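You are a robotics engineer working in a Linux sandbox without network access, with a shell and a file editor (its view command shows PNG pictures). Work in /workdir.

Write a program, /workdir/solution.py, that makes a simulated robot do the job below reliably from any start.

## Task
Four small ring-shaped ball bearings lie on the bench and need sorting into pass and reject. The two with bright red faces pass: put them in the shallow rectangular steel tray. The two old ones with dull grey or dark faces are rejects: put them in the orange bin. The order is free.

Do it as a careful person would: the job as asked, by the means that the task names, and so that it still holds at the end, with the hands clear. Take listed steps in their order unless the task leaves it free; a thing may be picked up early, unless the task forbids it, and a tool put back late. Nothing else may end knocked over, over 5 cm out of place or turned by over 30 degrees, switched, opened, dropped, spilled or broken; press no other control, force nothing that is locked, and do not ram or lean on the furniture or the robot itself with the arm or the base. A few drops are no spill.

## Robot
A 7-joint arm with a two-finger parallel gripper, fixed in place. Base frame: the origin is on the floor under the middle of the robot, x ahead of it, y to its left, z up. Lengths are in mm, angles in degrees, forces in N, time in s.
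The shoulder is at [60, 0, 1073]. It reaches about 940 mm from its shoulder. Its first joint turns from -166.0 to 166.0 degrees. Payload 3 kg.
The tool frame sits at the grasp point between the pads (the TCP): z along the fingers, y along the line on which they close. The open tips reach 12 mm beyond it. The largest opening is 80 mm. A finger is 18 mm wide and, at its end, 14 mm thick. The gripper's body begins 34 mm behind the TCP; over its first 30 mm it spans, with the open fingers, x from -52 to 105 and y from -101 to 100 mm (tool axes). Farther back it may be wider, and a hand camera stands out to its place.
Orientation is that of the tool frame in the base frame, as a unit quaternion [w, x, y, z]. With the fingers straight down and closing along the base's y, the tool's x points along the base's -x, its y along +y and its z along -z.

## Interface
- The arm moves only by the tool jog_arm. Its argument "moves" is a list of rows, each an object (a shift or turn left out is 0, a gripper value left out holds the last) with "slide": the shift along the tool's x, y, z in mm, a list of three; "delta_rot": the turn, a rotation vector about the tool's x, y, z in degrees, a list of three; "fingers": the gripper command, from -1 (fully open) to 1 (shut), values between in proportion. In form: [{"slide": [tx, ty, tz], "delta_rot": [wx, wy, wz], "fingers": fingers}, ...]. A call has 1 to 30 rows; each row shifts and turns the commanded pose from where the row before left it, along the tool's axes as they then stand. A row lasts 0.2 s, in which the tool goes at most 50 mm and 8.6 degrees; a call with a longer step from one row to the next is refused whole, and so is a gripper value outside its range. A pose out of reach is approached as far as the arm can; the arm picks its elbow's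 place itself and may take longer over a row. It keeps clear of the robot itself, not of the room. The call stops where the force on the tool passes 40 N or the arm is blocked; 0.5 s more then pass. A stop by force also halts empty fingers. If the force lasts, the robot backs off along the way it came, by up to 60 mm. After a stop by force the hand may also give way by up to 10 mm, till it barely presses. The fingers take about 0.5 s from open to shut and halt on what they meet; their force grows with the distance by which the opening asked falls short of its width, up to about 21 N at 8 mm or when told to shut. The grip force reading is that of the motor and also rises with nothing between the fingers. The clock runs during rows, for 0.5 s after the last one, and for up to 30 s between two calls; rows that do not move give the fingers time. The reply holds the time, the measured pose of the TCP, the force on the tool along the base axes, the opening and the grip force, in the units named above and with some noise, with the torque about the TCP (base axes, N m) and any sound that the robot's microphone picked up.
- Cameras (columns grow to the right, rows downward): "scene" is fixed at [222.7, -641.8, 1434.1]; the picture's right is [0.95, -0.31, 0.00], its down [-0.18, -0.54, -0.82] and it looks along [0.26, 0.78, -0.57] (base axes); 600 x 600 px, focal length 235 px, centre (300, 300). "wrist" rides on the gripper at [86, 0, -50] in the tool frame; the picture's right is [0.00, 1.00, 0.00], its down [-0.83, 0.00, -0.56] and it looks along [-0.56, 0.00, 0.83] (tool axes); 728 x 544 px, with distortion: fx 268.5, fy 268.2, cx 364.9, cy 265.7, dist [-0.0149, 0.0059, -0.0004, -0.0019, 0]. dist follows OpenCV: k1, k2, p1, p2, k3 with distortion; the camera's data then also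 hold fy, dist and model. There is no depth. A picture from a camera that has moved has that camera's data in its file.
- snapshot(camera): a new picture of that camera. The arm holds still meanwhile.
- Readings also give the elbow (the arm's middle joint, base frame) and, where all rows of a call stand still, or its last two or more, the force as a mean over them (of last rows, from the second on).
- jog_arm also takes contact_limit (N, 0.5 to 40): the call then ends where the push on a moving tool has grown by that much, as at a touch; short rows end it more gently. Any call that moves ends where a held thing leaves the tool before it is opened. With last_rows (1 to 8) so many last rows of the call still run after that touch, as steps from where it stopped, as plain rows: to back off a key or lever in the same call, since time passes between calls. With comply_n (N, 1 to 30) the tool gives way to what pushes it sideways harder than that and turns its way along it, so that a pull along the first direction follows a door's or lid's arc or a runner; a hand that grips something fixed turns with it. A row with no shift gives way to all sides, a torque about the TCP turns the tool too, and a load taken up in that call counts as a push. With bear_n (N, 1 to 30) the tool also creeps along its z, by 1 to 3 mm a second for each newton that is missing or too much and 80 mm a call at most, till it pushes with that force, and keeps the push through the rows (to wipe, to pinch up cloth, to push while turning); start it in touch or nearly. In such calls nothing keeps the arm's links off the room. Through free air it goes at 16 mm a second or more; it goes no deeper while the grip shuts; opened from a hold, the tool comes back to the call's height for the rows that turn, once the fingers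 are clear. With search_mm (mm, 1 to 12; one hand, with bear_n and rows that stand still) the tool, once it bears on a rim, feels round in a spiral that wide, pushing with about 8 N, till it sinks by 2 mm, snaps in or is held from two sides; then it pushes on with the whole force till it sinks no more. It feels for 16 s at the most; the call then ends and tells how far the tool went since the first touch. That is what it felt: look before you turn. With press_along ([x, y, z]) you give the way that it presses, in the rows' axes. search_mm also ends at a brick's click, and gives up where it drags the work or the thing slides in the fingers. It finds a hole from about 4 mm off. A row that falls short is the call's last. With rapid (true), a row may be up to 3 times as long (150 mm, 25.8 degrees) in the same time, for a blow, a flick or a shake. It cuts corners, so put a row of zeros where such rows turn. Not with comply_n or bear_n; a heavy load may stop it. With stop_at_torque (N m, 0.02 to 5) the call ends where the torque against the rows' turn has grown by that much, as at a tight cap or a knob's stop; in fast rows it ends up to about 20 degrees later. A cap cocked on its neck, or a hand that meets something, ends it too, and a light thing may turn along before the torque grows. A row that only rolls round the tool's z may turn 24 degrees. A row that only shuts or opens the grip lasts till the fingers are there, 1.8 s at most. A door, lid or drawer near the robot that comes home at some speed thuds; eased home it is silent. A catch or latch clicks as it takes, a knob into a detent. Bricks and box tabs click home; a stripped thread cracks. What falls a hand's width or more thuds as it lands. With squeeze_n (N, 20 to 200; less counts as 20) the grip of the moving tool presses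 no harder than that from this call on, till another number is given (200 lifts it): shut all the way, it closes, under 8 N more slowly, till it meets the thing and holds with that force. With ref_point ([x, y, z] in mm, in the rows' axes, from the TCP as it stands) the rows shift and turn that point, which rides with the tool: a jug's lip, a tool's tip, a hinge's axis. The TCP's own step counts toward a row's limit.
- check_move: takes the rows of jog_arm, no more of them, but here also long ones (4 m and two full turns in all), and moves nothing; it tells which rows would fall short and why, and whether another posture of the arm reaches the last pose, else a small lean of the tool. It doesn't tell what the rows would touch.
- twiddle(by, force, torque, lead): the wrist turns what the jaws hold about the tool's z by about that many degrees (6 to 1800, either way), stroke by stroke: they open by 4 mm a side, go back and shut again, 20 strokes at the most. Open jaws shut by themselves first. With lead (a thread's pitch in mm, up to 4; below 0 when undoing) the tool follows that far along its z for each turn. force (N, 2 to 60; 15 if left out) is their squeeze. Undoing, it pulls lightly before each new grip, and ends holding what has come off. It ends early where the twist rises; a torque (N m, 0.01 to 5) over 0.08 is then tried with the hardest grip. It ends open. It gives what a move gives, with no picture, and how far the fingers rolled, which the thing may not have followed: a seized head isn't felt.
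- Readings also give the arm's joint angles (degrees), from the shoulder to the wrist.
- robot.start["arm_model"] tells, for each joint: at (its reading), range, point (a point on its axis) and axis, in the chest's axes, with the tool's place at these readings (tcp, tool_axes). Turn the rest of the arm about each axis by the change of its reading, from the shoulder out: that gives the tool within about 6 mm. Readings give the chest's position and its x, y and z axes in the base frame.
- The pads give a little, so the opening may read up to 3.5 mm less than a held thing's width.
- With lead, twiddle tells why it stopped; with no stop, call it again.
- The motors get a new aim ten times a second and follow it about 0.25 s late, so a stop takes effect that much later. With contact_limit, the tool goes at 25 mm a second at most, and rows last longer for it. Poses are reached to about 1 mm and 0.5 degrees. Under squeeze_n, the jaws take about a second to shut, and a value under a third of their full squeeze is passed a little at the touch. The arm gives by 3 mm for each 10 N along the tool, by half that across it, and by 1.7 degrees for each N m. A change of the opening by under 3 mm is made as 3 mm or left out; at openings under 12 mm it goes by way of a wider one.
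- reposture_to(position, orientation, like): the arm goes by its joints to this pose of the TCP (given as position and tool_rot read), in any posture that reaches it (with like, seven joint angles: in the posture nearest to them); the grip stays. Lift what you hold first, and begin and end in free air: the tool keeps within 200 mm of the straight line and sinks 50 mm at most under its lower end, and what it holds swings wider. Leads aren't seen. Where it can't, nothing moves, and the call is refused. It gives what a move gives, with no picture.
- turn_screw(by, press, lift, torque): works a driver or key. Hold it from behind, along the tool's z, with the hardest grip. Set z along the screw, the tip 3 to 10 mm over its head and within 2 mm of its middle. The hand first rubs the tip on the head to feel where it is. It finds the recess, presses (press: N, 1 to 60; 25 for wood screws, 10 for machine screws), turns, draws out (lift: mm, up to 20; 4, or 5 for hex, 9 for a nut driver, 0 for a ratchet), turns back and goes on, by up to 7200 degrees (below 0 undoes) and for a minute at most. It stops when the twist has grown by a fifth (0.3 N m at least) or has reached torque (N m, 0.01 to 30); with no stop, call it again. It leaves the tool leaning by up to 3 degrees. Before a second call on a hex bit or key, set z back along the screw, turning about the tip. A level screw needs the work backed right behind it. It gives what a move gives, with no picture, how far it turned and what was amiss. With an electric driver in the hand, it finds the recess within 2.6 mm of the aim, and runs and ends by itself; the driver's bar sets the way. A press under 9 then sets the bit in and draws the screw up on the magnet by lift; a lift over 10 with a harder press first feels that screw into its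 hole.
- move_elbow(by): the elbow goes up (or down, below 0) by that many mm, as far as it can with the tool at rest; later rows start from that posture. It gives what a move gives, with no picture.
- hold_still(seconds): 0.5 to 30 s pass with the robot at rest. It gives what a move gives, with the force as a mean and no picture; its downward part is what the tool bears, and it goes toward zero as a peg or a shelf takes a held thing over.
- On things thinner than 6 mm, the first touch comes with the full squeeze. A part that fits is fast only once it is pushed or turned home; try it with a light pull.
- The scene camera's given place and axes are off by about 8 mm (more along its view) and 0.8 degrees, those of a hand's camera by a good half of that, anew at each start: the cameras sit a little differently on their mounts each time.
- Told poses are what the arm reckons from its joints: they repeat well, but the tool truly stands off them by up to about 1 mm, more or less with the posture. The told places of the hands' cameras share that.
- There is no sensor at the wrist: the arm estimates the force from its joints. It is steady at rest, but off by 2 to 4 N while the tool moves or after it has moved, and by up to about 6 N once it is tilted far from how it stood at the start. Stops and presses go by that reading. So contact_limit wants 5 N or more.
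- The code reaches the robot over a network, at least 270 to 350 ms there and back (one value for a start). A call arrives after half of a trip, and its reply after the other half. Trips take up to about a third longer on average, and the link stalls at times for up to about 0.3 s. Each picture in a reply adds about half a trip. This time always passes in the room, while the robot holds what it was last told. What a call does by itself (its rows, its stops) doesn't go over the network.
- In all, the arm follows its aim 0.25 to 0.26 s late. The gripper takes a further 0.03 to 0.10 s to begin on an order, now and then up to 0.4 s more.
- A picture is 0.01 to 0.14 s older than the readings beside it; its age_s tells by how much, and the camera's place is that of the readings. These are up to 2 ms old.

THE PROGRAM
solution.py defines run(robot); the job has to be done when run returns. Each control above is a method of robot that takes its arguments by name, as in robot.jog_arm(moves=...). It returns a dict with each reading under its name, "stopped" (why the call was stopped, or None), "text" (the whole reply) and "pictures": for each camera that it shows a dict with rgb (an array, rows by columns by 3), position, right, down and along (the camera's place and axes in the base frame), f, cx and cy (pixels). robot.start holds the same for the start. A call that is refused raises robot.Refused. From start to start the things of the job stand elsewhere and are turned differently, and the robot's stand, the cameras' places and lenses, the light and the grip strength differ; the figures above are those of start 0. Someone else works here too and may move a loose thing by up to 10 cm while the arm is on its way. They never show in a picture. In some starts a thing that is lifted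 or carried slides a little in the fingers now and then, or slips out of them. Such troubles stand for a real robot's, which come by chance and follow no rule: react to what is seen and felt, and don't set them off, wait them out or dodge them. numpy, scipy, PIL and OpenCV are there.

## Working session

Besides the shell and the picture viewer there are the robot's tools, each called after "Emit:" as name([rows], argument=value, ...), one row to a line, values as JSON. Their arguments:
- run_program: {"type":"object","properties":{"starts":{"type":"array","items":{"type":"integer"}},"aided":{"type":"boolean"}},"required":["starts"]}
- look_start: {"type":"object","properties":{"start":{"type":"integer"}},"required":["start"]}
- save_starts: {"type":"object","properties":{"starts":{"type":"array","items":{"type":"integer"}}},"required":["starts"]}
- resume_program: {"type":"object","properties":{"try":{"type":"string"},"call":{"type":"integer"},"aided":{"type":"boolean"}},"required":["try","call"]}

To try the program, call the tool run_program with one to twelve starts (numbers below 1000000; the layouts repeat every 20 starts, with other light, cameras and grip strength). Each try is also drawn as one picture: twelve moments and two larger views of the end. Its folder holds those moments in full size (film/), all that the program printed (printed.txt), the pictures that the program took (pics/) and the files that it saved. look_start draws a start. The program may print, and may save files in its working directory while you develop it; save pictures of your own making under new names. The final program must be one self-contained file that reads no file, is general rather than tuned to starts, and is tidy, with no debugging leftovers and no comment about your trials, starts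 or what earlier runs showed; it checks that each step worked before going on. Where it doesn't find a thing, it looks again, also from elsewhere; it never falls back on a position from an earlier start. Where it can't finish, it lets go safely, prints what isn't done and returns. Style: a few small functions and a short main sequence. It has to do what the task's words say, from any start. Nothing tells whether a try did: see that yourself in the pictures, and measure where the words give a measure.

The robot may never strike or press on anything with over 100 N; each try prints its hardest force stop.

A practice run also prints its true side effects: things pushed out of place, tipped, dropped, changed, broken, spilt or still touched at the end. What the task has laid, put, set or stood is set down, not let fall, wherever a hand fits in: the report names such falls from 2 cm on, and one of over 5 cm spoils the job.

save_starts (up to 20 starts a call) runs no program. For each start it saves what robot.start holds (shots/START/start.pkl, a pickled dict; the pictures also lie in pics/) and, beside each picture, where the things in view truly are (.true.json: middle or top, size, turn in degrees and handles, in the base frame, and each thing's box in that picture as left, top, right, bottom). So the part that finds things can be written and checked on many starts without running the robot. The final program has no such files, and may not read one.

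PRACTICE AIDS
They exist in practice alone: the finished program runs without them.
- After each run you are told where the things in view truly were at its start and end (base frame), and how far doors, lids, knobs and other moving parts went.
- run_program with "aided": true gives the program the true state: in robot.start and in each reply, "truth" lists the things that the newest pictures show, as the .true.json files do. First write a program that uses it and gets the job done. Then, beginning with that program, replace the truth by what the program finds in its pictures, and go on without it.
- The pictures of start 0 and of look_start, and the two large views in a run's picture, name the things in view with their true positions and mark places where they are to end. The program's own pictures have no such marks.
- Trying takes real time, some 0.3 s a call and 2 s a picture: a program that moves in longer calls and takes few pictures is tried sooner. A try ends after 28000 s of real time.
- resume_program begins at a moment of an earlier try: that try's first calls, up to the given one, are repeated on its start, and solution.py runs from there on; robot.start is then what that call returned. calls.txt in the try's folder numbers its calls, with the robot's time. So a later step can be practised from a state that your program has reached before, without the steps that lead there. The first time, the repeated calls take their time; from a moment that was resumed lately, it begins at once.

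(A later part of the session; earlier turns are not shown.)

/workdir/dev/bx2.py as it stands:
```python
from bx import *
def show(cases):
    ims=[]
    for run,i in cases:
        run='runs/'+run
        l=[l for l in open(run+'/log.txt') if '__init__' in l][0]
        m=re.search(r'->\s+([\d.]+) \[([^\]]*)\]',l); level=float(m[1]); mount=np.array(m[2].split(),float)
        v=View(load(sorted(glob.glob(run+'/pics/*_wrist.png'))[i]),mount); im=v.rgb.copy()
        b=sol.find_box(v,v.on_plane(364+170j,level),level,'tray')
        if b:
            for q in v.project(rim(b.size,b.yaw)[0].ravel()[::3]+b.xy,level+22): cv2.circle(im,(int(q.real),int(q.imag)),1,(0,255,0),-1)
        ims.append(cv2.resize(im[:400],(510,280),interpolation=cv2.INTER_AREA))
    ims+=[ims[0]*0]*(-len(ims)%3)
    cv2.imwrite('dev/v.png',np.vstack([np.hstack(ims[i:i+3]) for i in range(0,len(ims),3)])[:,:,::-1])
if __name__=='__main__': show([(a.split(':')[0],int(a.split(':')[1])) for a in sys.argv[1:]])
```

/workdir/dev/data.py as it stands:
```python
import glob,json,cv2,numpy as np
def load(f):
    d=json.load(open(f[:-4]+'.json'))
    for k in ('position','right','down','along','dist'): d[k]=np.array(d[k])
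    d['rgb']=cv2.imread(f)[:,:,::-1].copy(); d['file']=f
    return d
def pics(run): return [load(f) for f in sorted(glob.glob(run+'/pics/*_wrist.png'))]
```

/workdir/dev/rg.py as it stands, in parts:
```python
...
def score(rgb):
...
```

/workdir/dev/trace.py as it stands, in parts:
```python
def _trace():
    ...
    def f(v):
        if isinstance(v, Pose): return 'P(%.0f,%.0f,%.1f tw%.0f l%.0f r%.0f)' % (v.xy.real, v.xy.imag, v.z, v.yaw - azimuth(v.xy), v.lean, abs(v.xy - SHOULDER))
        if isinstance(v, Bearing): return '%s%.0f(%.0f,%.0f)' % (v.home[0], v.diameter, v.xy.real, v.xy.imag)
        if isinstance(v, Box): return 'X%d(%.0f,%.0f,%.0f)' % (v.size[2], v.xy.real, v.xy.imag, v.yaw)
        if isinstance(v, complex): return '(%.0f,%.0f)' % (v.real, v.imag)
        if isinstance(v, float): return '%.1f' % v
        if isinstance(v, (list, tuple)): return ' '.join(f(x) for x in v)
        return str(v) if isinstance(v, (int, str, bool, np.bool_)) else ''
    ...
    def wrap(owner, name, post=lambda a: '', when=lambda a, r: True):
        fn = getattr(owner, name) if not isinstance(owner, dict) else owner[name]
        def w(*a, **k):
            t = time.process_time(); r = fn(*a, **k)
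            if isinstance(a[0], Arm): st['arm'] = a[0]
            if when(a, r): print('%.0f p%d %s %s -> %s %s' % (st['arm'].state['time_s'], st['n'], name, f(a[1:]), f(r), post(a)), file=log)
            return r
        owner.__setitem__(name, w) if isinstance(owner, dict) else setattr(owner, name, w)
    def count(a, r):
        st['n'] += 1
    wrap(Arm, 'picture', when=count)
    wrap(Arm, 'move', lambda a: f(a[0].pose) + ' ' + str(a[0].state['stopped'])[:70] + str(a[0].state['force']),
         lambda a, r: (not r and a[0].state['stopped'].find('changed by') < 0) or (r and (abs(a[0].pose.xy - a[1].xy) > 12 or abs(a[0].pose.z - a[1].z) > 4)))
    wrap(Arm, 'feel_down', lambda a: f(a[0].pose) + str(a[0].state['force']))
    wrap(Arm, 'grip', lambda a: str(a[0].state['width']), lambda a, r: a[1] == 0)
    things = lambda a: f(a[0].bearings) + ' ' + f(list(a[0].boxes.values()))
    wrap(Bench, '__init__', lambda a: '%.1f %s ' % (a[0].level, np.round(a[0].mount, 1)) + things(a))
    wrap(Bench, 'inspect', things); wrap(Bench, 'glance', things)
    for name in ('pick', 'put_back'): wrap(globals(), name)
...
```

```bash
cd /workdir && cp dev/sol.py dev/sol_v1.py && cat > dev/sol.py <<'E'
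"""Sorts four ball bearings: the red ones into the steel tray, the old ones into the orange bin.

Lengths are in mm, angles in degrees. Places on the bench are complex numbers, x + iy.
"""
from collections import namedtuple
from contextlib import suppress
from itertools import combinations, pairwise, product

import cv2
import numpy as np
from scipy.ndimage import gaussian_filter, map_coordinates
from scipy.optimize import least_squares, minimize
from scipy.spatial.transform import Rotation

Pose = namedtuple('Pose', 'xy z yaw lean')  # of the TCP; a lean below 0 lowers the camera's side
Bearing = namedtuple('Bearing', 'xy diameter home')
Box = namedtuple('Box', 'xy yaw size')
Load = namedtuple('Load', 'bearing grasp centre')  # a held bearing; its centre is in the tool frame

BOX_SIZES = {'tray': (150, 100, 22), 'bin': (170, 100, 70)}
BOX_FLOOR, BEARING_HEIGHT = 3.0, 13.5
GRASP_PLAY, RELEASE_PLAY = 14, 6  # by how much the fingers open wider than a bearing
TIP_GAP = {'tray': 3, 'bin': 5.5}  # under the fingertips; a bearing held higher hangs deeper into the bin
MARGINS = (2, 4, 6, 10, 14)  # by which obstacles are widened
GLARE = 195  # a face brighter than this may have lost its colour

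SHOULDER, SHOULDER_Z, REACH = 60 + 0j, 1073, 920
CAMERA, GAZE = np.array([86, 0, -50]), 18  # the camera's place, and its clearest line of sight off the tool's z
HAND = [  # blocks (x, y, z ranges) in the tool frame: body, motor, camera, its bracket, wrist
    ((-20, 20), (-102, 102), (-50, -34)), ((-27, 27), (-102, 102), (-70, -50)),
    ((-33, 33), (-102, 102), (-148, -70)), ((-52, -30), (-15, 15), (-80, -43)),
    ((88, 96), (-14, 14), (-81, -49)), ((72, 107), (-14, 14), (-81, -58)),
    ((30, 78), (-14, 14), (-95, -68)), ((-45, 45), (-45, 45), (-160, -108))]
FINGER = [(15, (0, 12)), (20, (-8, 0)), (27, (-34, -8))]  # thickness over a range of z
ROUND_POST = [Pose(xy, z, 60, 0) for xy, z in (  # behind the post on the robot's stand, then over the shoulder
    (-320 + 330j, 1230), (-320 + 130j, 1230), (-250 - 50j, 1350), (0j, 1350), (200 + 200j, 1350))]


# ---------------------------------------------------------------- geometry and motion

def turn(angle):
    return np.exp(1j * np.radians(angle))


def xyz(xy, z):
    return np.stack(np.broadcast_arrays(np.real(xy), np.imag(xy), z), -1).astype(float)


def flat(points):
    return points[..., 0] + 1j * points[..., 1]


def azimuth(xy):
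    return np.angle(xy - SHOULDER, deg=True)


def axes(yaw, lean):
    return Rotation.from_euler('ZY', [yaw, 180 + lean], degrees=True).as_matrix()


def grid(*ranges, step):
    lines = [np.linspace(low, high, int(np.ceil((high - low) / step)) + 1) for low, high in ranges]
    return np.stack(np.meshgrid(*lines), -1).reshape(-1, len(ranges))


def disc(radius):
    return (np.linspace(0, radius, 14)[:, None] * turn(np.arange(0, 360, 5))).ravel()


def inside(xy, box, margin=0):
    local = (xy - box.xy) / turn(box.yaw)
    return (abs(local.real) < box.size[0] / 2 + margin) & (abs(local.imag) < box.size[1] / 2 + margin)


def in_reach(pose):
    """Whether the arm's wrist, 207 mm behind the TCP and 88 mm off its axis, is near enough."""
    pointing = axes(pose.yaw, pose.lean)[:, 2]
    span = xyz(pose.xy - SHOULDER, pose.z - SHOULDER_Z) - 207 * pointing
    across = np.linalg.norm(np.cross(span, pointing), axis=-1)
    return np.hypot(span @ pointing, across - 88) < 708


def route(start, goal, step=28):
    """Poses on an arc round the shoulder, drawn in where they would be out of reach."""
    a, b = (np.array([abs(p.xy - SHOULDER), azimuth(p.xy), p.z, p.yaw, p.lean]) for p in (start, goal))
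    length = np.linalg.norm((b - a)[:3] * [1, np.radians(max(a[0], b[0])), 1])
    poses = []
    for radius, angle, *rest in np.linspace(a, b, int(max(length / step, np.linalg.norm((b - a)[3:]) / 7)) + 2):
        choices = Pose(SHOULDER + (radius - np.arange(300)) * turn(angle), *rest)
        poses.append(choices._replace(xy=choices.xy[in_reach(choices).argmax()]))
    return poses[1:]


class Arm:
    def __init__(self, robot):
        self.robot, self.state, self.fingers = robot, robot.start, -1.0

    @property
    def frame(self):
        rotation = Rotation.from_quat(self.state['tool_rot'], scalar_first=True)
        return np.array(self.state['position']), rotation.as_matrix()

    @property
    def pose(self):
        position, R = self.frame
        twist = np.degrees(np.arctan2(-R[0, 1], R[1, 1])) - azimuth(flat(position))
        yaw = azimuth(flat(position)) + (twist + 135) % 360 - 135
        return Pose(flat(position), position[2], yaw, np.degrees(np.arcsin(R[2, 0])))

    @property
    def holding(self):
        return self.fingers == 1 and self.state['width'] > 20

    def rows(self, poses):
        frames = [self.frame] + [(xyz(pose.xy, pose.z), axes(pose.yaw, pose.lean)) for pose in poses]
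        return [{'slide': (R.T @ (next_position - position)).tolist(), 'fingers': self.fingers,
                 'delta_rot': Rotation.from_matrix(R.T @ next_R).as_rotvec(degrees=True).tolist()}
                for (position, R), (next_position, next_R) in pairwise(frames)]

    def follow(self, poses, **options):
        """Goes through the poses; False if the robot was stopped or fell short."""
        for first in range(0, len(poses), 30):
            part = poses[first:first + 30]
            try:
                self.state = self.robot.jog_arm(moves=self.rows(part), **options)
            except self.robot.Refused:
                return False
            if self.state['stopped'] or np.linalg.norm(self.frame[0] - xyz(part[-1].xy, part[-1].z)) > 8:
                return False
        return True

    def move(self, goal, step=28, **options):
        return self.follow(route(self.pose, goal, step), **options)

    def rise(self, by):
        return self.move(self.pose._replace(z=self.pose.z + by))

    def lower(self, pose, beyond=0):
        """Goes gently down to the pose, or beyond it, unless it touches first; how far above the pose it ends."""
        if self.move(pose._replace(z=pose.z + 18), 5, contact_limit=9):
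            self.move(pose._replace(z=pose.z - beyond), 1.2, contact_limit=6)
        return self.pose.z - pose.z

    def face(self, heading):
        """Holds the hand high out that way, elbow up. A forearm that lies behind the post is threaded round it."""
        goal = Pose(SHOULDER + 450 * turn(heading), 1250, heading, 0)
        if self.robot.check_move(moves=self.rows(route(self.pose, goal)[:30])).get('would fall short'):
            self.follow([Pose(*(p + share * (q - p) for p, q in zip(a, b)))
                         for a, b in pairwise([self.pose] + ROUND_POST) for share in np.arange(1, 13) / 12])
        self.move(goal)
        with suppress(self.robot.Refused):
            self.state = self.robot.reposture_to(position=self.state['position'], orientation=self.state['tool_rot'],
                                                 like=[float(heading), -20, 0, 115, 0, 85, 0])

    def grip(self, opening):
        self.fingers = float(np.clip(1 - opening / 40, -1, 1))
        self.state = self.robot.jog_arm(moves=[{'fingers': self.fingers}])

    def picture(self):
        return self.robot.snapshot(camera='wrist')['pictures']['wrist']


# ---------------------------------------------------------------- vision

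class View:
    """A picture of the hand's camera; mount is that camera's shift and turn from its told place."""

    def __init__(self, picture, mount):
        self.K = np.array([[picture['f'], 0, picture['cx']], [0, picture['fy'], picture['cy']], [0, 0, 1]])
        self.rgb = cv2.undistort(picture['rgb'], self.K, np.array(picture['dist']))
        self.told = np.array(picture['position']), np.c_[picture['right'], picture['down'], picture['along']]
        self.remount(mount)

    def remount(self, mount):
        place, R = self.told
        self.place, self.R = place + R @ mount[:3], R @ Rotation.from_rotvec(mount[3:], degrees=True).as_matrix()

    def project(self, xy, z):
        ray = (xyz(xy, z) - self.place) @ self.R @ self.K.T
        return flat(ray) / np.maximum(ray[..., 2], 1e-3)

    def on_plane(self, pixels, z):
        rays = xyz(pixels, 1) @ np.linalg.inv(self.K).T @ self.R.T
        return flat(self.place) + flat(rays) * (z - self.place[2]) / rays[..., 2]

    def sight(self, points):
        """Where points fall in a coarse depth image (outside it: on its last row or column), and how far they are."""
        pixel = np.floor(xyz(self.project(flat(points), points[:, 2]), 0) / 3).clip(-1, [244, 165, 0]).astype(int)
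        return (pixel[:, 1], pixel[:, 0]), np.linalg.norm(points - self.place, axis=1)

    def covers(self, xy, z):
        """Whether these places are near and in the part of the picture that the hand leaves free."""
        pixel = self.project(xy, z)
        near = np.linalg.norm(xyz(xy, z) - self.place, axis=-1) < 470
        return near & (abs(pixel.real - 364) < 360) & (abs(pixel.imag - 168) < 164)

    def from_above(self, centre, z, half, step=1.0):
        """The plane at height z as seen from straight above, and the place of each of its pixels."""
        line = np.arange(-half, half + step, step)
        places = centre + line + 1j * line[:, None]
        pixels = self.project(places, z).astype(np.complex64)
        return cv2.remap(self.rgb.astype(np.float32), pixels.real, pixels.imag, cv2.INTER_LINEAR), places


def stereo(left, right):
    """Points in space from two views that lie side by side."""
    base = right.place - left.place
    x = base / np.linalg.norm(base)
    y = np.cross(left.R[:, 2], x)
    y /= np.linalg.norm(y)
    R, K = np.c_[x, y, np.cross(x, y)], left.K
    pair = [cv2.warpPerspective(view.rgb, K @ R.T @ view.R @ np.linalg.inv(K), (728, 490)) for view in (left, right)]
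    matcher = cv2.StereoSGBM_create(0, 96, 5, P1=200, P2=1600, disp12MaxDiff=1, uniquenessRatio=12,
                                    speckleWindowSize=120, speckleRange=1, mode=cv2.STEREO_SGBM_MODE_HH)
    disparity = matcher.compute(*(cv2.cvtColor(image, cv2.COLOR_RGB2GRAY) for image in pair)) / 16
    row, column = np.nonzero(disparity > 10)
    depth = K[0, 0] * np.linalg.norm(base) / disparity[row, column]
    return left.place + xyz(column + 1j * row, 1) @ np.linalg.inv(K).T @ R.T * depth[:, None]


def commonest(heights, low, high):
    counts, edges = np.histogram(heights, np.arange(low, high, 4))
    if counts.max() < 100:
        return (low + high) / 2
    return np.median(heights[abs(heights - edges[counts.argmax()] - 2) < 8])


def shared_marks(a, b, centre, level):
    """The pixels at which two views show the same marks on the bench."""
    def marks(view):
        rgb, places = view.from_above(centre, level, 300)
        grey = np.log(rgb.mean(2) + 20)
        return np.tanh(15 * (cv2.GaussianBlur(grey, (0, 0), 1) - cv2.GaussianBlur(grey, (0, 0), 5))), places

    (marks_a, places), (marks_b, _), pairs = marks(a), marks(b), np.empty((0, 2))
    shared = cv2.erode(np.uint8(a.covers(places, level) & b.covers(places, level)), np.ones((51, 51)))
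    for i, j in product(range(60, 541, 24), repeat=2):
        if shared[i, j]:
            patch, area = marks_a[i - 25:i + 26, j - 25:j + 26], marks_b[i - 60:i + 61, j - 60:j + 61]
            _, match, _, (dx, dy) = cv2.minMaxLoc(cv2.matchTemplate(area, patch, cv2.TM_CCOEFF_NORMED))
            if match > 0.6:
                pairs = np.vstack([pairs, [places[i, j], places[i + dy - 35, j + dx - 35]]])
    return a.project(pairs[:, 0], level), b.project(pairs[:, 1], level)


def calibrate(views, centre, level):
    """The camera's mount and the bench's height that make the bench's marks agree between the views."""
    ties = [(a, b, *shared_marks(a, b, centre, level)) for a, b in combinations(views, 2)]

    def misfit(mount, z):
        for view in views:
            view.remount(mount)
        return np.concatenate([b.project(a.on_plane(in_a, z), z) - in_b for a, b, in_a, in_b in ties])

    def weighted(unknowns):
        gaps = weights * misfit(unknowns[:6], unknowns[6])
        return np.r_[gaps.real, gaps.imag, unknowns[:3] / 4, unknowns[3:6] / 0.4, (unknowns[6] - level) / 20]

    unknowns = np.r_[np.zeros(6), level]
    for tolerance in (16, 8, 4, 2, 2, 1.5, 1.5, 1.5):
        weights = 0.5 / (1 + abs(misfit(unknowns[:6], unknowns[6]) / tolerance) ** 2)
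        unknowns = least_squares(weighted, unknowns).x
    return unknowns[:6], unknowns[6]


def edge_field(rgb):
    """Per pixel, the direction across its edge with the angle doubled, about 1 long where the edge is clear."""
    image = np.log((rgb + 20) / (310 - rgb))  # stretches both shadow and glare
    slope = cv2.Sobel(image, -1, 1, 0) + 1j * cv2.Sobel(image, -1, 0, 1)
    return (slope ** 2).mean(2) / ((abs(slope) ** 2).mean(2) + 0.1)


def agreement(field, template):
    return sum(cv2.filter2D(part(field), -1, part(template), borderType=0) for part in (np.real, np.imag))


def climb(score, start):
    options = {'initial_simplex': np.vstack([start, start + 1.5 * np.eye(len(start))]), 'xatol': 0.1}
    return minimize(lambda p: -score(p), start, method='Nelder-Mead', options=options).x


def fit_bearing(view, xy, z):
    """The bearing near xy, known by a bright outer ring round an even face; None if unclear or something else."""
    def unroll(image, shift):  # rows are directions, columns half millimetres of radius
        return cv2.warpPolar(image, (60, 48), tuple(72 + 2 * shift), 60, cv2.INTER_LINEAR)

    rgb, _ = view.from_above(xy, z, 36, 0.5)
    grey = np.log(rgb[..., 1] + 20)
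    shift = climb(lambda s: (np.diff(unroll(grey, s))[:, 12:].clip(-0.06, 0.06).mean(0) ** 2).sum(), np.zeros(2))
    rings = unroll(grey, shift)
    face, ridge = rings[:, 26:32], 2 * rings[:, 34:52] - rings[:, 28:46] - rings[:, 40:58]
    outer = np.median(ridge, 0).argmax()
    if np.percentile(ridge[:, outer], 25) - np.median(abs(face - np.median(face, 0))) < 0.12:
        return None
    red, green, _ = np.median(unroll(rgb, shift)[:, 26:32], (0, 1))
    if red > min(green + 42, 1.7 * green + 10):
        return Bearing(xy + flat(shift), 38.5 + outer, 'tray')
    return Bearing(xy + flat(shift), 38.5 + outer, 'bin') if red < GLARE else None


def find_bearings(view, centre, level):
    z = level + BEARING_HEIGHT
    rgb, places = view.from_above(centre, z, 350)
    offset = np.arange(-27, 28) + 1j * np.arange(-27, 28)[:, None] + 1e-6
    rings = offset ** 2 / abs(offset) ** 3 * (abs(abs(offset) - 16) < 11)
    votes = agreement(edge_field(rgb), rings / abs(rings).sum())
    peaks = places[(votes > 0.3) & (votes == cv2.dilate(votes, np.ones((35, 35))))]
    return [bearing for xy in peaks[view.covers(peaks, z)] if (bearing := fit_bearing(view, xy, z))]


def rim(size, yaw):
    """Points along the four sides of a box's rim, and for each side the value of its edge field."""
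    a, b, along = size[0] / 2 - 1, size[1] / 2 - 1, np.linspace(-0.9, 0.9, 60)
    sides = np.array([a + 1j * b * along, -a + 1j * b * along, a * along + 1j * b, a * along - 1j * b])
    return sides * turn(yaw), np.array([[1], [1], [-1], [-1]]) * turn(2 * yaw)


def fit_box(view, box, z):
    """The box moved onto the rim that shows near it; None if there is no such rim."""
    field = gaussian_filter(edge_field(view.from_above(box.xy, z, 110)[0]), 1)

    def support(fit):
        sides, edges = rim(box.size, fit[2])
        found = map_coordinates(field, [sides.imag + fit[1] + 110, sides.real + fit[0] + 110], order=1)
        return (found / edges).real.mean()

    fit = climb(support, np.array([0.0, 0.0, box.yaw]))
    if support(fit) > 0.67 and view.covers(box.xy + rim(box.size, box.yaw)[0], z).mean() > 0.75:
        return Box(box.xy + flat(fit), fit[2], box.size)
    return None


def find_box(view, centre, level, name):
    """The tray or the bin, known by its colour and its rim; None if it isn't in view."""
    size = BOX_SIZES[name]
    z = level + size[2]
    rgb, places = view.from_above(centre, z, 350, 2)
    orange = cv2.blur(np.float32((rgb[..., 0] > 1.5 * rgb[..., 1]) & (rgb[..., 1] > 1.3 * rgb[..., 2])), (35, 35))
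    allowed = view.covers(places, z) & (abs(places - SHOULDER) < REACH) & ((orange > 0.5) == (name == 'bin'))
    if not allowed.any():
        return None
    field, guesses = edge_field(rgb), []
    for yaw in range(0, 180, 3):
        (sides, edges), template = rim(size, yaw), np.zeros((101, 101), complex)
        np.add.at(template, (np.int32(sides.imag / 2 + 50.5), np.int32(sides.real / 2 + 50.5)), edges)
        votes = agreement(field, template)[allowed]
        guesses.append((votes.max(), yaw, votes.argmax()))
    _, yaw, index = max(guesses)
    return fit_box(view, Box(places[allowed][index], yaw, size), z)


# ---------------------------------------------------------------- the hand among obstacles

def cell(xy):
    """Index into a height map of 2 mm cells round the robot."""
    return np.int32(np.imag(xy) / 2 + 600.5).clip(0, 1200), np.int32(np.real(xy) / 2 + 600.5).clip(0, 1200)


def underside(opening, lean, load):
    """The lowest points of the hand and its load at yaw 0: places and heights from the TCP."""
    fingers = [grid((-9, 9), (opening / 2, opening / 2 + thickness), z, step=4) for thickness, z in FINGER]
    parts = [grid(*block, step=5) for block in HAND] + fingers + [finger * [1, -1, 1] for finger in fingers]
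    if load:
        face = xyz(disc(load.bearing.diameter / 2), -BEARING_HEIGHT / 2)
        parts.append(load.centre + face @ axes(0, load.grasp.lean))
    points = np.vstack(parts) @ axes(0, lean).T
    points = points[points[:, 2].argsort()]
    _, lowest = np.unique(np.round(flat(points) / 3), return_index=True)
    return flat(points[lowest]), points[lowest, 2]


def resting_height(heights, xy, yaw, shape):
    """The TCP's height at which a hand of this shape, lowered at xy, would meet the height map."""
    rows, columns = cell(np.asarray(xy)[..., None] + shape[0] * turn(yaw))
    return (heights[..., rows, columns] - shape[1]).max(-1)


def crowding(offset, diameter, with_fingers=False):
    """The cost of setting a bearing down at this offset (fingers along y) from another."""
    gap = abs(offset) - diameter
    if with_fingers:
        from_fingers = np.hypot((abs(offset.imag) - diameter / 2 - 22).clip(0), (abs(offset.real) - 10).clip(0))
        gap = np.minimum(gap, from_fingers - diameter / 2)
    return np.interp(gap, [-20, 0, 4, 10], [25, 10, 3, 0]) * (1 + 1.5 * with_fingers)


def cheapest(options, spot_cost=0):
    poses, cost = min(options, key=lambda option: (option[1] + spot_cost).min())
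    best = (cost + spot_cost).argmin()
    return poses._replace(xy=poses.xy[best], z=poses.z[best])


class Bench:
    """What is known about the bench and the things on it, and the ways of finding out."""

    def __init__(self, arm):
        self.arm, self.mount, self.level, self.middle = arm, np.zeros(6), None, None
        self.boxes, self.bearings, self.load, self.blocked = {}, [], None, []
        self.clutter, self.scans, self.surface = np.empty((0, 3)), [], set()

    def floor(self, xy):
        return self.level + BOX_FLOOR * any(inside(xy, box) for box in self.boxes.values())

    def heights(self, without=None):
        """Height maps of everything known, one for each margin."""
        points = [self.clutter]
        for box in self.boxes.values():
            area = flat(grid((-100, 100), (-60, 60), step=1)) * turn(box.yaw) + box.xy
            area = area[inside(area, box)]
            points.append(xyz(area, self.level + np.where(inside(area, box, -2.5), BOX_FLOOR, box.size[2])))
        for bearing in set(self.bearings) - {without}:
            points.append(xyz(bearing.xy + disc(bearing.diameter / 2), self.floor(bearing.xy) + BEARING_HEIGHT))
        points, top = np.vstack(points), np.full((1201, 1201), self.level, np.float32)
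        np.maximum.at(top, cell(flat(points)), points[:, 2])
        return np.array([cv2.dilate(top, cv2.getStructuringElement(cv2.MORPH_ELLIPSE, (margin + 1, margin + 1)))
                         for margin in MARGINS])

    def travel(self, goal):
        """Goes to the goal, or above it, just high enough to clear everything on the way."""
        arm, heights = self.arm, self.heights()[-1]
        load, start = self.load if arm.holding else None, arm.pose
        safe = max(resting_height(heights, pose.xy, pose.yaw, underside(arm.state['width'], pose.lean, load))
                   for pose in route(start, goal)) + 25
        return (start.z > safe or arm.rise(safe - start.z)) and arm.move(goal._replace(z=max(goal.z, safe)))

    def look(self, xy, height, distance, yaw, lean):
        """A view of a place from this distance, leaning further outward if the reach asks for it."""
        for lean in np.arange(lean, min(lean, -30) - 1, -3):
            camera = axes(yaw, lean) @ CAMERA + distance * axes(yaw, lean - GAZE)[:, 2]
            pose = Pose(xy - flat(camera), self.level + height - camera[2], yaw, lean)
            if in_reach(pose):
                break
        self.travel(pose)
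        return View(self.arm.picture(), self.mount)

    def scan(self, view):
        """Points in space from the view just taken and a second one beside it."""
        pose = self.arm.pose
        if not self.arm.move(pose._replace(xy=pose.xy + 35j * turn(pose.yaw))):
            return np.empty((0, 3))
        return stereo(view, View(self.arm.picture(), self.mount))

    def find_top(self, view):
        """Notes the height and the middle of the bench's top; False if too little of it is in view."""
        points = self.scan(view)
        points = points[abs(abs(flat(points) - SHOULDER) - 550) < 200]
        self.level = commonest(points[:, 2], 500, SHOULDER_Z)
        top = points[abs(points[:, 2] - self.level) < 10]
        self.middle = flat(np.median(top, 0)) if len(top) > 2000 else None
        return self.middle is not None

    def survey(self):
        """Finds the bench, then calibrates the camera on it from four sides; False if there is no bench."""
        for heading in (min(azimuth(self.arm.pose.xy), 75), 35, -15, -65):
            self.arm.face(heading)
            if (self.find_top(View(self.arm.picture(), self.mount))
                    and self.find_top(self.look(self.middle, 0, 360, azimuth(self.middle), GAZE - 6))):
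                break
        else:
            return False
        heading = azimuth(self.middle)
        views = [self.look(self.middle + 1j * aside * turn(heading), 0, distance, heading + twist, lean)
                 for aside, distance, twist, lean in
                 ((-90, 380, -70, 20), (-60, 370, -20, -25), (60, 320, 20, 10), (90, 380, 80, 20))]
        self.mount, self.level = calibrate(views, self.middle, self.level)
        for view in views:
            self.note_things(view)
        self.inspect(self.middle)
        return True

    def would_show(self, view, xy, heights):
        """Whether a bearing at xy would be whole in the view, not hidden and not lost in glare."""
        z = self.level + BEARING_HEIGHT
        edge = xyz(xy + 26 * turn(np.arange(0, 360, 60)), z)
        sight = edge + np.linspace(0.08, 0.8, 90)[:, None, None] * (view.place - edge)
        return (view.covers(flat(edge), z).all() and (heights[cell(flat(sight))] < sight[..., 2]).all()
                and np.median(view.from_above(xy, z, 18)[0][..., 1]) < GLARE - 20)

    def note_things(self, view):
        centre = view.on_plane(364 + 170j, self.level)
        for name in BOX_SIZES:
            box = find_box(view, centre, self.level, name)
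            if box and abs(box.xy - self.boxes.get(name, box).xy) < 130:
                self.boxes[name] = box
        found, heights = find_bearings(view, centre, self.level), self.heights()[0]
        self.bearings = found + [old for old in self.bearings if not self.would_show(view, old.xy, heights)
                                 and all(abs(old.xy - new.xy) > 30 for new in found)]

    def note_shapes(self, view, points):
        """Adds a scan to what is known of the bench's extent and of the clutter on it."""
        drop, rays = self.level - view.place[2], points - view.place
        points = view.place + rays * drop / commonest(rays[:, 2], drop - 30, drop + 30)
        top = flat(points[abs(points[:, 2] - self.level) < 8])
        squares, counts = np.unique(50 * np.round(top / 50), return_counts=True)
        self.surface.update(squares[(counts > 40) & (abs(squares - SHOULDER) < REACH)])
        depth, (index, distance) = np.full((166, 245), np.inf), view.sight(points)
        np.minimum.at(depth, index, distance)
        depth[-1] = depth[:, -1] = np.inf
        self.scans.append((view, depth))
        points = points[(distance < 450) & (points[:, 2] > self.level + 16)]
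        _, cube, counts = np.unique(np.round(points / 6), axis=0, return_inverse=True, return_counts=True)
        self.clutter = self.true_clutter(np.vstack([self.clutter, points[counts[cube] > 4][::3]]))

    def true_clutter(self, points):
        """Those points that belong to no bearing or box, and that most scans agree on."""
        for box in self.boxes.values():
            points = points[~inside(flat(points), box, 14) | (points[:, 2] > self.level + box.size[2] + 25)]
        for bearing in self.bearings:
            apart = abs(flat(points) - bearing.xy) > bearing.diameter / 2 + 14
            points = points[apart | (points[:, 2] > self.level + 35)]
        votes = np.zeros(len(points))
        for view, depth in self.scans:
            index, distance = view.sight(points)
            beyond = depth[index] - distance
            trust = np.isfinite(beyond) * np.where(index[0] < 110, 1, 0.5)  # less beside the fingers
            votes += trust * np.select([beyond > 12, beyond > -12], [-1, 1])
        return points[votes >= 1]

    def glance(self, xy, height, yaw, lean):
        """A close look for the exact places of things."""
        self.note_things(self.look(xy, height, 165, yaw, lean))

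    def inspect(self, xy, twist=0):
        """A look from high above for things and for the shapes round them."""
        view = self.look(xy, 0, 320, azimuth(xy) + twist, GAZE - 6)
        self.note_things(view)
        self.note_shapes(view, self.scan(view))
        return view

    def missing(self):
        homes = [bearing.home for bearing in self.bearings + ([self.load.bearing] if self.arm.holding else [])]
        return [name for name in BOX_SIZES if name not in self.boxes or homes.count(name) < 2]

    def search(self, near):
        """Looks over the bench, outward from near and then again from other sides, until nothing is missing."""
        for twist in (0, -70, 70):
            done = set()
            while self.missing() and self.surface - done:
                unseen = np.array(list(self.surface - done))
                target = unseen[((abs(unseen - unseen[:, None]) < 150).sum(1) - abs(unseen - near) / 15).argmax()]
                view, squares = self.inspect(target, twist), np.array(list(self.surface))
                seen = view.covers(squares[:, None] + 70 * turn([0, 90, 180, 270]), self.level).all(1)
                done.update(squares[seen | (abs(squares - target) < 80)])

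    def review(self):
        """Makes sure that everything is found, and looks into both boxes."""
        self.search(self.middle)
        for box in list(self.boxes.values()):
            self.inspect(box.xy)
        self.search(self.middle)

    def unsorted(self):
        return [b for b in self.bearings if b.home in self.boxes and not inside(b.xy, self.boxes[b.home], -10)]

    def still_there(self, bearing):
        """The bearing as last seen, or None if it is no longer at its place."""
        return next((b for b in self.unsorted() if b.home == bearing.home and abs(b.xy - bearing.xy) < 15), None)

    def options(self, bearing, spots, play, centre, leans, lean_wish):
        """For each turn of the tool, the poses that bring its point centre down on the spots, and their costs."""
        heights, floor = self.heights(without=bearing), self.floor(spots.mean())
        for lean in leans:
            shape = underside(bearing.diameter + play, lean, self.load if self.arm.holding else None)
            for twist in range(-100, 191, 10):
                yaw = azimuth(spots.mean()) + twist
                offset = axes(yaw, lean) @ centre
                xy = spots - flat(offset)
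                rest = resting_height(heights, xy, yaw, shape)
                fall = rest[0] + offset[2] - floor - BEARING_HEIGHT / 2
                tightness = [6, 3, 2, 1] @ (rest[1:] - rest[0]).clip(0, 6) / 6
                cost = 1.5 * fall + tightness + 0.3 * abs(lean - lean_wish) + 0.02 * abs(twist)
                cost += 1000 * ~in_reach(Pose(xy, rest[0] + [[0], [40]], yaw, lean)).all(0)
                for pose in self.blocked:
                    cost += 30 * (abs(xy - pose.xy) < 12) * (abs(yaw - pose.yaw) + 2 * abs(lean - pose.lean) < 35)
                yield Pose(xy, rest[0], yaw, lean), cost

    def plan_grasp(self, bearing):
        """A bearing is best taken at the lean that the reach asks for at its box, so that it lands flat."""
        heading = azimuth(self.boxes[bearing.home].xy)
        far_spot = Pose(self.boxes[bearing.home].xy + 15 * turn(heading), self.level + 60, heading, 0)
        wish = max([-30] + [lean for lean in range(-25, 1, 5) if in_reach(far_spot._replace(lean=lean))])
        pose = cheapest(self.options(bearing, np.array([bearing.xy]), GRASP_PLAY, [0, 0, 5], range(-30, 46, 5), wish))
        tips = np.abs(axes(0, pose.lean)[2]) @ [9, 0, 12]
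        return pose._replace(z=self.floor(bearing.xy) + tips + TIP_GAP[bearing.home])

    def plan_release(self):
        """A bearing goes beside the one that is in its box, or so as to leave a good spot for the next."""
        bearing, grasp, centre = self.load
        box, shallow = self.boxes[bearing.home], bearing.home == 'tray'
        a, b = (np.array(box.size[:2]) - bearing.diameter) / 2 - 5
        spots = box.xy + flat(grid((-a, a), (-b, b), step=4)) * turn(box.yaw)
        leans = {grasp.lean, 0, -10, -20, -30} if shallow else {0}
        options = list(self.options(bearing, spots, RELEASE_PLAY, centre, leans, grasp.lean))
        if others := [other for other in self.bearings if inside(other.xy, box)]:
            return cheapest(options, sum(crowding(spots - other.xy, (bearing.diameter + other.diameter) / 2)
                                         for other in others))
        next_costs = [(cost + crowding((spots - spots[:, None]) / turn(poses.yaw), bearing.diameter, shallow)).min(1)
                      for poses, cost in options]
        return cheapest(options, np.min(next_costs, 0))


# ---------------------------------------------------------------- the job

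def take(arm, bench, bearing, pose):
    """Goes down round a bearing and shuts the fingers; whether they hold it."""
    arm.grip(bearing.diameter + GRASP_PLAY)
    if not (in_reach(pose) and bench.travel(pose) and arm.lower(pose) < 3):
        bench.blocked.append(pose)
        return False
    arm.grip(0)
    bench.bearings.remove(bearing)
    if abs(arm.state['width'] - bearing.diameter) > 6:
        arm.grip(bearing.diameter + GRASP_PLAY)
        return False
    position, R = arm.frame
    centre = (xyz(bearing.xy, bench.floor(bearing.xy) + BEARING_HEIGHT / 2) - position) @ R * [1, 0, 1]
    bench.load = Load(bearing._replace(diameter=arm.state['width'] + 1), pose, centre)
    return True


def pick(arm, bench, bearing):
    """Looks at a bearing from above and from close by, then takes it; whether it is in the hand."""
    bench.inspect(bearing.xy)
    if bearing := bench.still_there(bearing):
        pose = bench.plan_grasp(bearing)
        bench.glance(bearing.xy, BEARING_HEIGHT, pose.yaw, pose.lean)
        if bearing := bench.still_there(bearing):
            return take(arm, bench, bearing, bench.plan_grasp(bearing))
        bench.blocked.append(pose)
    return False


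def set_down(arm, bench, pose):
    """Lowers the held bearing until it touches, and lets go if that is about where it should; whether it did."""
    if not (in_reach(pose) and bench.travel(pose) and arm.lower(pose, 8) < 11 and arm.holding):
        bench.blocked.append(pose)
        return False
    position, R = arm.frame
    bench.bearings.append(bench.load.bearing._replace(xy=flat(position + R @ bench.load.centre)))
    arm.grip(bench.load.bearing.diameter + RELEASE_PLAY)
    arm.rise(40)
    return True


def place(arm, bench):
    """Sets the held bearing down in its box, once that has been seen afresh."""
    home = bench.load.bearing.home
    box = bench.boxes[home]
    bench.glance(box.xy, box.size[2], azimuth(box.xy), -20)
    if arm.holding and bench.boxes[home] is box:
        del bench.boxes[home]
        bench.search(box.xy)
    if arm.holding and home in bench.boxes:
        set_down(arm, bench, bench.plan_release())


def put_back(arm, bench):
    """Returns the held bearing to where it was taken, or else lets go of it on whatever lies below."""
    if not set_down(arm, bench, bench.load.grasp) and arm.holding:
        arm.lower(arm.pose._replace(z=bench.level))
        arm.grip(bench.load.bearing.diameter + RELEASE_PLAY)
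        arm.rise(40)


def sort_one(arm, bench):
    """Tries to bring one more bearing to its box, then looks what came of it."""
    def failures(bearing):
        return sum(abs(bearing.xy - pose.xy) < 15 for pose in bench.blocked)

    bearing = min(bench.unsorted(), key=lambda bearing: (failures(bearing), -bearing.diameter))
    if pick(arm, bench, bearing):
        for _ in range(4):
            if arm.holding and bearing.home in bench.boxes:
                place(arm, bench)
        if arm.holding:
            put_back(arm, bench)
    here = arm.pose.xy
    bench.inspect(next((box.xy for box in bench.boxes.values() if inside(here, box)), here))
    bench.search(here)


def report(bench):
    for name in BOX_SIZES:
        box = bench.boxes.get(name)
        count = sum(bearing.home == name and inside(bearing.xy, box) for bearing in bench.bearings) if box else 0
        print(f'{name}: both bearings are in it' if count >= 2 else f'NOT DONE: {count} of 2 bearings in the {name}')


def run(robot):
    arm = Arm(robot)
    bench = Bench(arm)
    if bench.survey():
        bench.review()
    for _ in range(24):
        if not bench.unsorted():
            break
        sort_one(arm, bench)
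        if not bench.unsorted():
            bench.review()
    report(bench)
E
python - <<'E'
p='/workdir/dev/trace.py'
s=open(p).read()
s=s.replace("wrap(Arm, 'feel_down', lambda a: f(a[0].pose) + str(a[0].state['force']))","wrap(Arm, 'lower', lambda a: f(a[0].pose) + str(a[0].state['force']) + ' q' + str(np.int32(a[0].state['joint angles'])))\n    wrap(Arm, 'face', lambda a: f(a[0].pose) + ' q' + str(np.int32(a[0].state['joint angles'])))\n    wrap(Bench, 'find_top', lambda a: f(float(a[0].level)) + f(a[0].middle))")
s=s.replace("wrap(Bench, '__init__'","wrap(Bench, 'survey'").replace("r = fn(*a, **k)\n            if isinstance(a[0], Arm): st['arm'] = a[0]","r = fn(*a, **k)\n            if isinstance(a[0], Arm): st['arm'] = a[0]")
s=s.replace("(not r and a[0].state['stopped'].find('changed by') < 0)","(not r and str(a[0].state['stopped']).find('changed by') < 0)")
open(p,'w').write(s)
E
sed -i "s/'__init__' in l/'__init__' in l or ' survey ' in l/" dev/bx.py dev/bx2.py
cat dev/sol.py dev/trace.py > solution.py; awk 'length>120' dev/sol.py; wc -l dev/sol.py; python -m pyflakes dev/sol.py 2>&1 | head; cd /tmp && python -c "
import sys; sys.path.insert(0,'/workdir/dev'); import sol"
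```

```text
700 dev/sol.py
python3.13: No module named pyflakes
```

Emit:
run_program(starts=[34,28,30,117])

```text
start 34: the program ran to its end; ended at 840 s after 396 calls; force stops 0; side effects: old bearing was dropped, not set down; old bearing was let fall 14 cm into its place; picture: runs/028_start34/film.png
truly, at the start (base frame, mm): red-sealed bearing middle [145.0, 605.0, 886.0], turned 73.0 degrees; steel parts tray middle [77.0, 762.0, 891.0], turned -21.0 degrees; red-sealed bearing middle [322.0, 458.0, 886.0], turned -110.0 degrees; old bearing middle [332.0, 588.0, 887.0], turned -81.0 degrees; orange parts bin middle [461.0, 473.0, 915.0], turned -56.0 degrees; old bearing middle [206.0, 570.0, 887.0], turned 129.0 degrees
truly, at the end (base frame, mm): red-sealed bearing middle [51.0, 775.0, 890.0], turned 105.0 degrees; steel parts tray middle [77.0, 762.0, 891.0], turned -21.0 degrees; red-sealed bearing middle [102.0, 753.0, 890.0], turned -47.0 degrees; old bearing middle [474.0, 469.0, 904.0], turned -27.0 degrees; orange parts bin middle [461.0, 473.0, 915.0], turned -56.0 degrees; old bearing middle [478.0, 453.0, 890.0], turned 91.0 degrees; fitted regulator middle [276.0, 913.0, 1022.0], turned -45.0 degrees; regulator screw middle [300.0, 903.0, 1009.0], turned -45.0 degrees; upper middle drawer middle [80.0, 826.0, 736.0], slid to 0.0 (shut 0.0, open 320.0)
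truly, parts that move: vice jaw slides from 0 (shut) to 90 (open) mm: 30 at the start, 30 to 30 on the way, 30 at the end; upper right drawer slides from 0 (shut) to 320 (open) mm: 0 at the start, 0 to 0 on the way, 0 at the end; lamp switch turns from -12 (shut) to 12 (open) degrees: 12 at the start, 12 to 12 on the way, 12 at the end; upper middle drawer slides from 0 (shut) to 320 (open) mm: 0 at the start, 0 to 0 on the way, 0 at the end; lower right drawer slides from 0 (shut) to 320 (open) mm: 0 at the start, 0 to 0 on the way, 0 at the end; lower middle drawer slides from 0 (shut) to 320 (open) mm: 0 at the start, 0 to 0 on the way, 0 at the end; charger switch turns from -12 (shut) to 12 (open) degrees: -12 at the start, -12 to -12 on the way, -12 at the end; vice handle turns from 0 (shut) to 6480 (open) degrees: 2160 at the start, 2160 to 2160 on the way, 2160 at the end
tray: both bearings are in it
NOT DONE: 1 of 2 bearings in the bin

start 28: the program ran to its end; ended at 330 s after 162 calls; force stops 0; side effects: none; picture: runs/028_start28/film.png
truly, at the start (base frame, mm): red-sealed bearing middle [111.0, 643.0, 886.0], turned 122.0 degrees; steel parts tray middle [0.0, 788.0, 891.0], turned -33.0 degrees; red-sealed bearing middle [292.0, 622.0, 886.0], turned 111.0 degrees; old bearing middle [194.0, 871.0, 887.0], turned 50.0 degrees; orange parts bin middle [503.0, 398.0, 915.0], turned 78.0 degrees; old bearing middle [339.0, 445.0, 887.0], turned -39.0 degrees
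truly, at the end (base frame, mm): red-sealed bearing middle [30.0, 772.0, 890.0], turned 151.0 degrees; steel parts tray middle [0.0, 788.0, 891.0], turned -33.0 degrees; red-sealed bearing middle [-19.0, 800.0, 890.0], turned 147.0 degrees; old bearing middle [502.0, 373.0, 890.0], turned -9.0 degrees; orange parts bin middle [503.0, 399.0, 915.0], turned 78.0 degrees; old bearing middle [509.0, 426.0, 890.0], turned 35.0 degrees; fitted regulator middle [241.0, 948.0, 1022.0], turned -45.0 degrees; regulator screw middle [231.0, 972.0, 1009.0], turned -45.0 degrees; regulator screw middle [264.0, 939.0, 1009.0], turned -45.0 degrees; clean alternator middle [261.0, 969.0, 956.0], turned -45.0 degrees; upper middle drawer middle [45.0, 862.0, 736.0], slid to 0.0 (shut 0.0, open 320.0)
truly, parts that move: upper right drawer slides from 0 (shut) to 320 (open) mm: 0 at the start, 0 to 0 on the way, 0 at the end; vice jaw slides from 0 (shut) to 90 (open) mm: 30 at the start, 30 to 30 on the way, 30 at the end; vice handle turns from 0 (shut) to 6480 (open) degrees: 2160 at the start, 2160 to 2160 on the way, 2160 at the end; upper middle drawer slides from 0 (shut) to 320 (open) mm: 0 at the start, 0 to 0 on the way, 0 at the end; lower right drawer slides from 0 (shut) to 320 (open) mm: 0 at the start, 0 to 0 on the way, 0 at the end; lower middle drawer slides from 0 (shut) to 320 (open) mm: 0 at the start, 0 to 0 on the way, 0 at the end
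tray: both bearings are in it
bin: both bearings are in it

start 30: the program ran to its end; ended at 299 s after 158 calls; force stops 0; side effects: none; picture: runs/028_start30/film.png
truly, at the start (base frame, mm): red-sealed bearing middle [291.0, 632.0, 886.0], turned -12.0 degrees; steel parts tray middle [-19.0, 838.0, 891.0], turned 123.0 degrees; red-sealed bearing middle [477.0, 485.0, 886.0], turned -5.0 degrees; old bearing middle [99.0, 578.0, 887.0], turned 176.0 degrees; orange parts bin middle [366.0, 345.0, 915.0], turned -49.0 degrees; old bearing middle [214.0, 466.0, 887.0], turned 160.0 degrees; shaft nut middle [413.0, 739.0, 1026.0], turned -25.0 degrees; ribbed pulley middle [413.0, 739.0, 1017.0], turned -25.0 degrees; regulator screw middle [264.0, 868.0, 1009.0], turned -45.0 degrees; fitted regulator middle [241.0, 878.0, 1022.0], turned -45.0 degrees; pulley-up alternator middle [414.0, 739.0, 956.0], turned -25.0 degrees; regulator screw middle [231.0, 901.0, 1009.0], turned -45.0 degrees
truly, at the end (base frame, mm): red-sealed bearing middle [-1.0, 813.0, 890.0], turned 8.0 degrees; steel parts tray middle [-19.0, 838.0, 891.0], turned 123.0 degrees; red-sealed bearing middle [-31.0, 859.0, 890.0], turned 1.0 degrees; old bearing middle [354.0, 369.0, 890.0], turned 152.0 degrees; orange parts bin middle [366.0, 346.0, 915.0], turned -50.0 degrees; old bearing middle [384.0, 325.0, 890.0], turned 155.0 degrees; fitted regulator middle [241.0, 878.0, 1022.0], turned -45.0 degrees; regulator screw middle [231.0, 901.0, 1009.0], turned -45.0 degrees; regulator screw middle [264.0, 868.0, 1009.0], turned -45.0 degrees; clean alternator middle [261.0, 898.0, 956.0], turned -45.0 degrees; upper middle drawer middle [45.0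, 791.0, 736.0], slid to 0.0 (shut 0.0, open 320.0); sealed white parts bag middle [-110.0, 1111.0, 904.0]; black screwdriver middle [-199.0, 1066.0, 892.0], turned 10.0 degrees
truly, parts that move: upper right drawer slides from 0 (shut) to 320 (open) mm: 0 at the start, 0 to 0 on the way, 0 at the end; vice jaw slides from 0 (shut) to 90 (open) mm: 30 at the start, 30 to 30 on the way, 30 at the end; vice handle turns from 0 (shut) to 6480 (open) degrees: 2160 at the start, 2160 to 2160 on the way, 2160 at the end; upper middle drawer slides from 0 (shut) to 320 (open) mm: 0 at the start, 0 to 0 on the way, 0 at the end; lower right drawer slides from 0 (shut) to 320 (open) mm: 0 at the start, 0 to 0 on the way, 0 at the end; red case latch turns from 0 (shut) to 80 (open) degrees: 0 at the start, 0 to 0 on the way, 0 at the end; lower middle drawer slides from 0 (shut) to 320 (open) mm: 0 at the start, 0 to 0 on the way, 0 at the end
tray: both bearings are in it
bin: both bearings are in it

start 117: the program ran to its end; ended at 279 s after 151 calls; force stops 0; side effects: none; picture: runs/028_start117/film.png
truly, at the start (base frame, mm): red-sealed bearing middle [157.0, 547.0, 886.0], turned 167.0 degrees; steel parts tray middle [116.0, 682.0, 891.0], turned -158.0 degrees; red-sealed bearing middle [311.0, 580.0, 886.0], turned -45.0 degrees; old bearing middle [317.0, 480.0, 887.0], turned -86.0 degrees; orange parts bin middle [404.0, 334.0, 915.0], turned 55.0 degrees; old bearing middle [243.0, 439.0, 887.0], turned -138.0 degrees
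truly, at the end (base frame, mm): red-sealed bearing middle [88.0, 670.0, 890.0], turned -108.0 degrees; steel parts tray middle [116.0, 682.0, 891.0], turned -158.0 degrees; red-sealed bearing middle [140.0, 685.0, 890.0], turned -36.0 degrees; old bearing middle [425.0, 356.0, 890.0], turned -64.0 degrees; orange parts bin middle [404.0, 334.0, 915.0], turned 55.0 degrees; fitted regulator middle [241.0, 878.0, 1022.0], turned -45.0 degrees; regulator screw middle [264.0, 868.0, 1009.0], turned -45.0 degrees; clean alternator middle [261.0, 898.0, 956.0], turned -45.0 degrees; ribbed pulley middle [413.0, 739.0, 1017.0], turned -25.0 degrees; pulley-up alternator middle [414.0, 739.0, 956.0], turned -25.0 degrees; upper middle drawer middle [45.0, 791.0, 736.0], slid to 0.0 (shut 0.0, open 320.0)
truly, parts that move: vice jaw slides from 0 (shut) to 90 (open) mm: 30 at the start, 30 to 30 on the way, 30 at the end; upper right drawer slides from 0 (shut) to 320 (open) mm: 0 at the start, 0 to 0 on the way, 0 at the end; upper middle drawer slides from 0 (shut) to 320 (open) mm: 0 at the start, 0 to 0 on the way, 0 at the end; lower right drawer slides from 0 (shut) to 320 (open) mm: 0 at the start, 0 to 0 on the way, 0 at the end; lower middle drawer slides from 0 (shut) to 320 (open) mm: 0 at the start, 0 to 0 on the way, 0 at the end
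tray: both bearings are in it
bin: both bearings are in it
```

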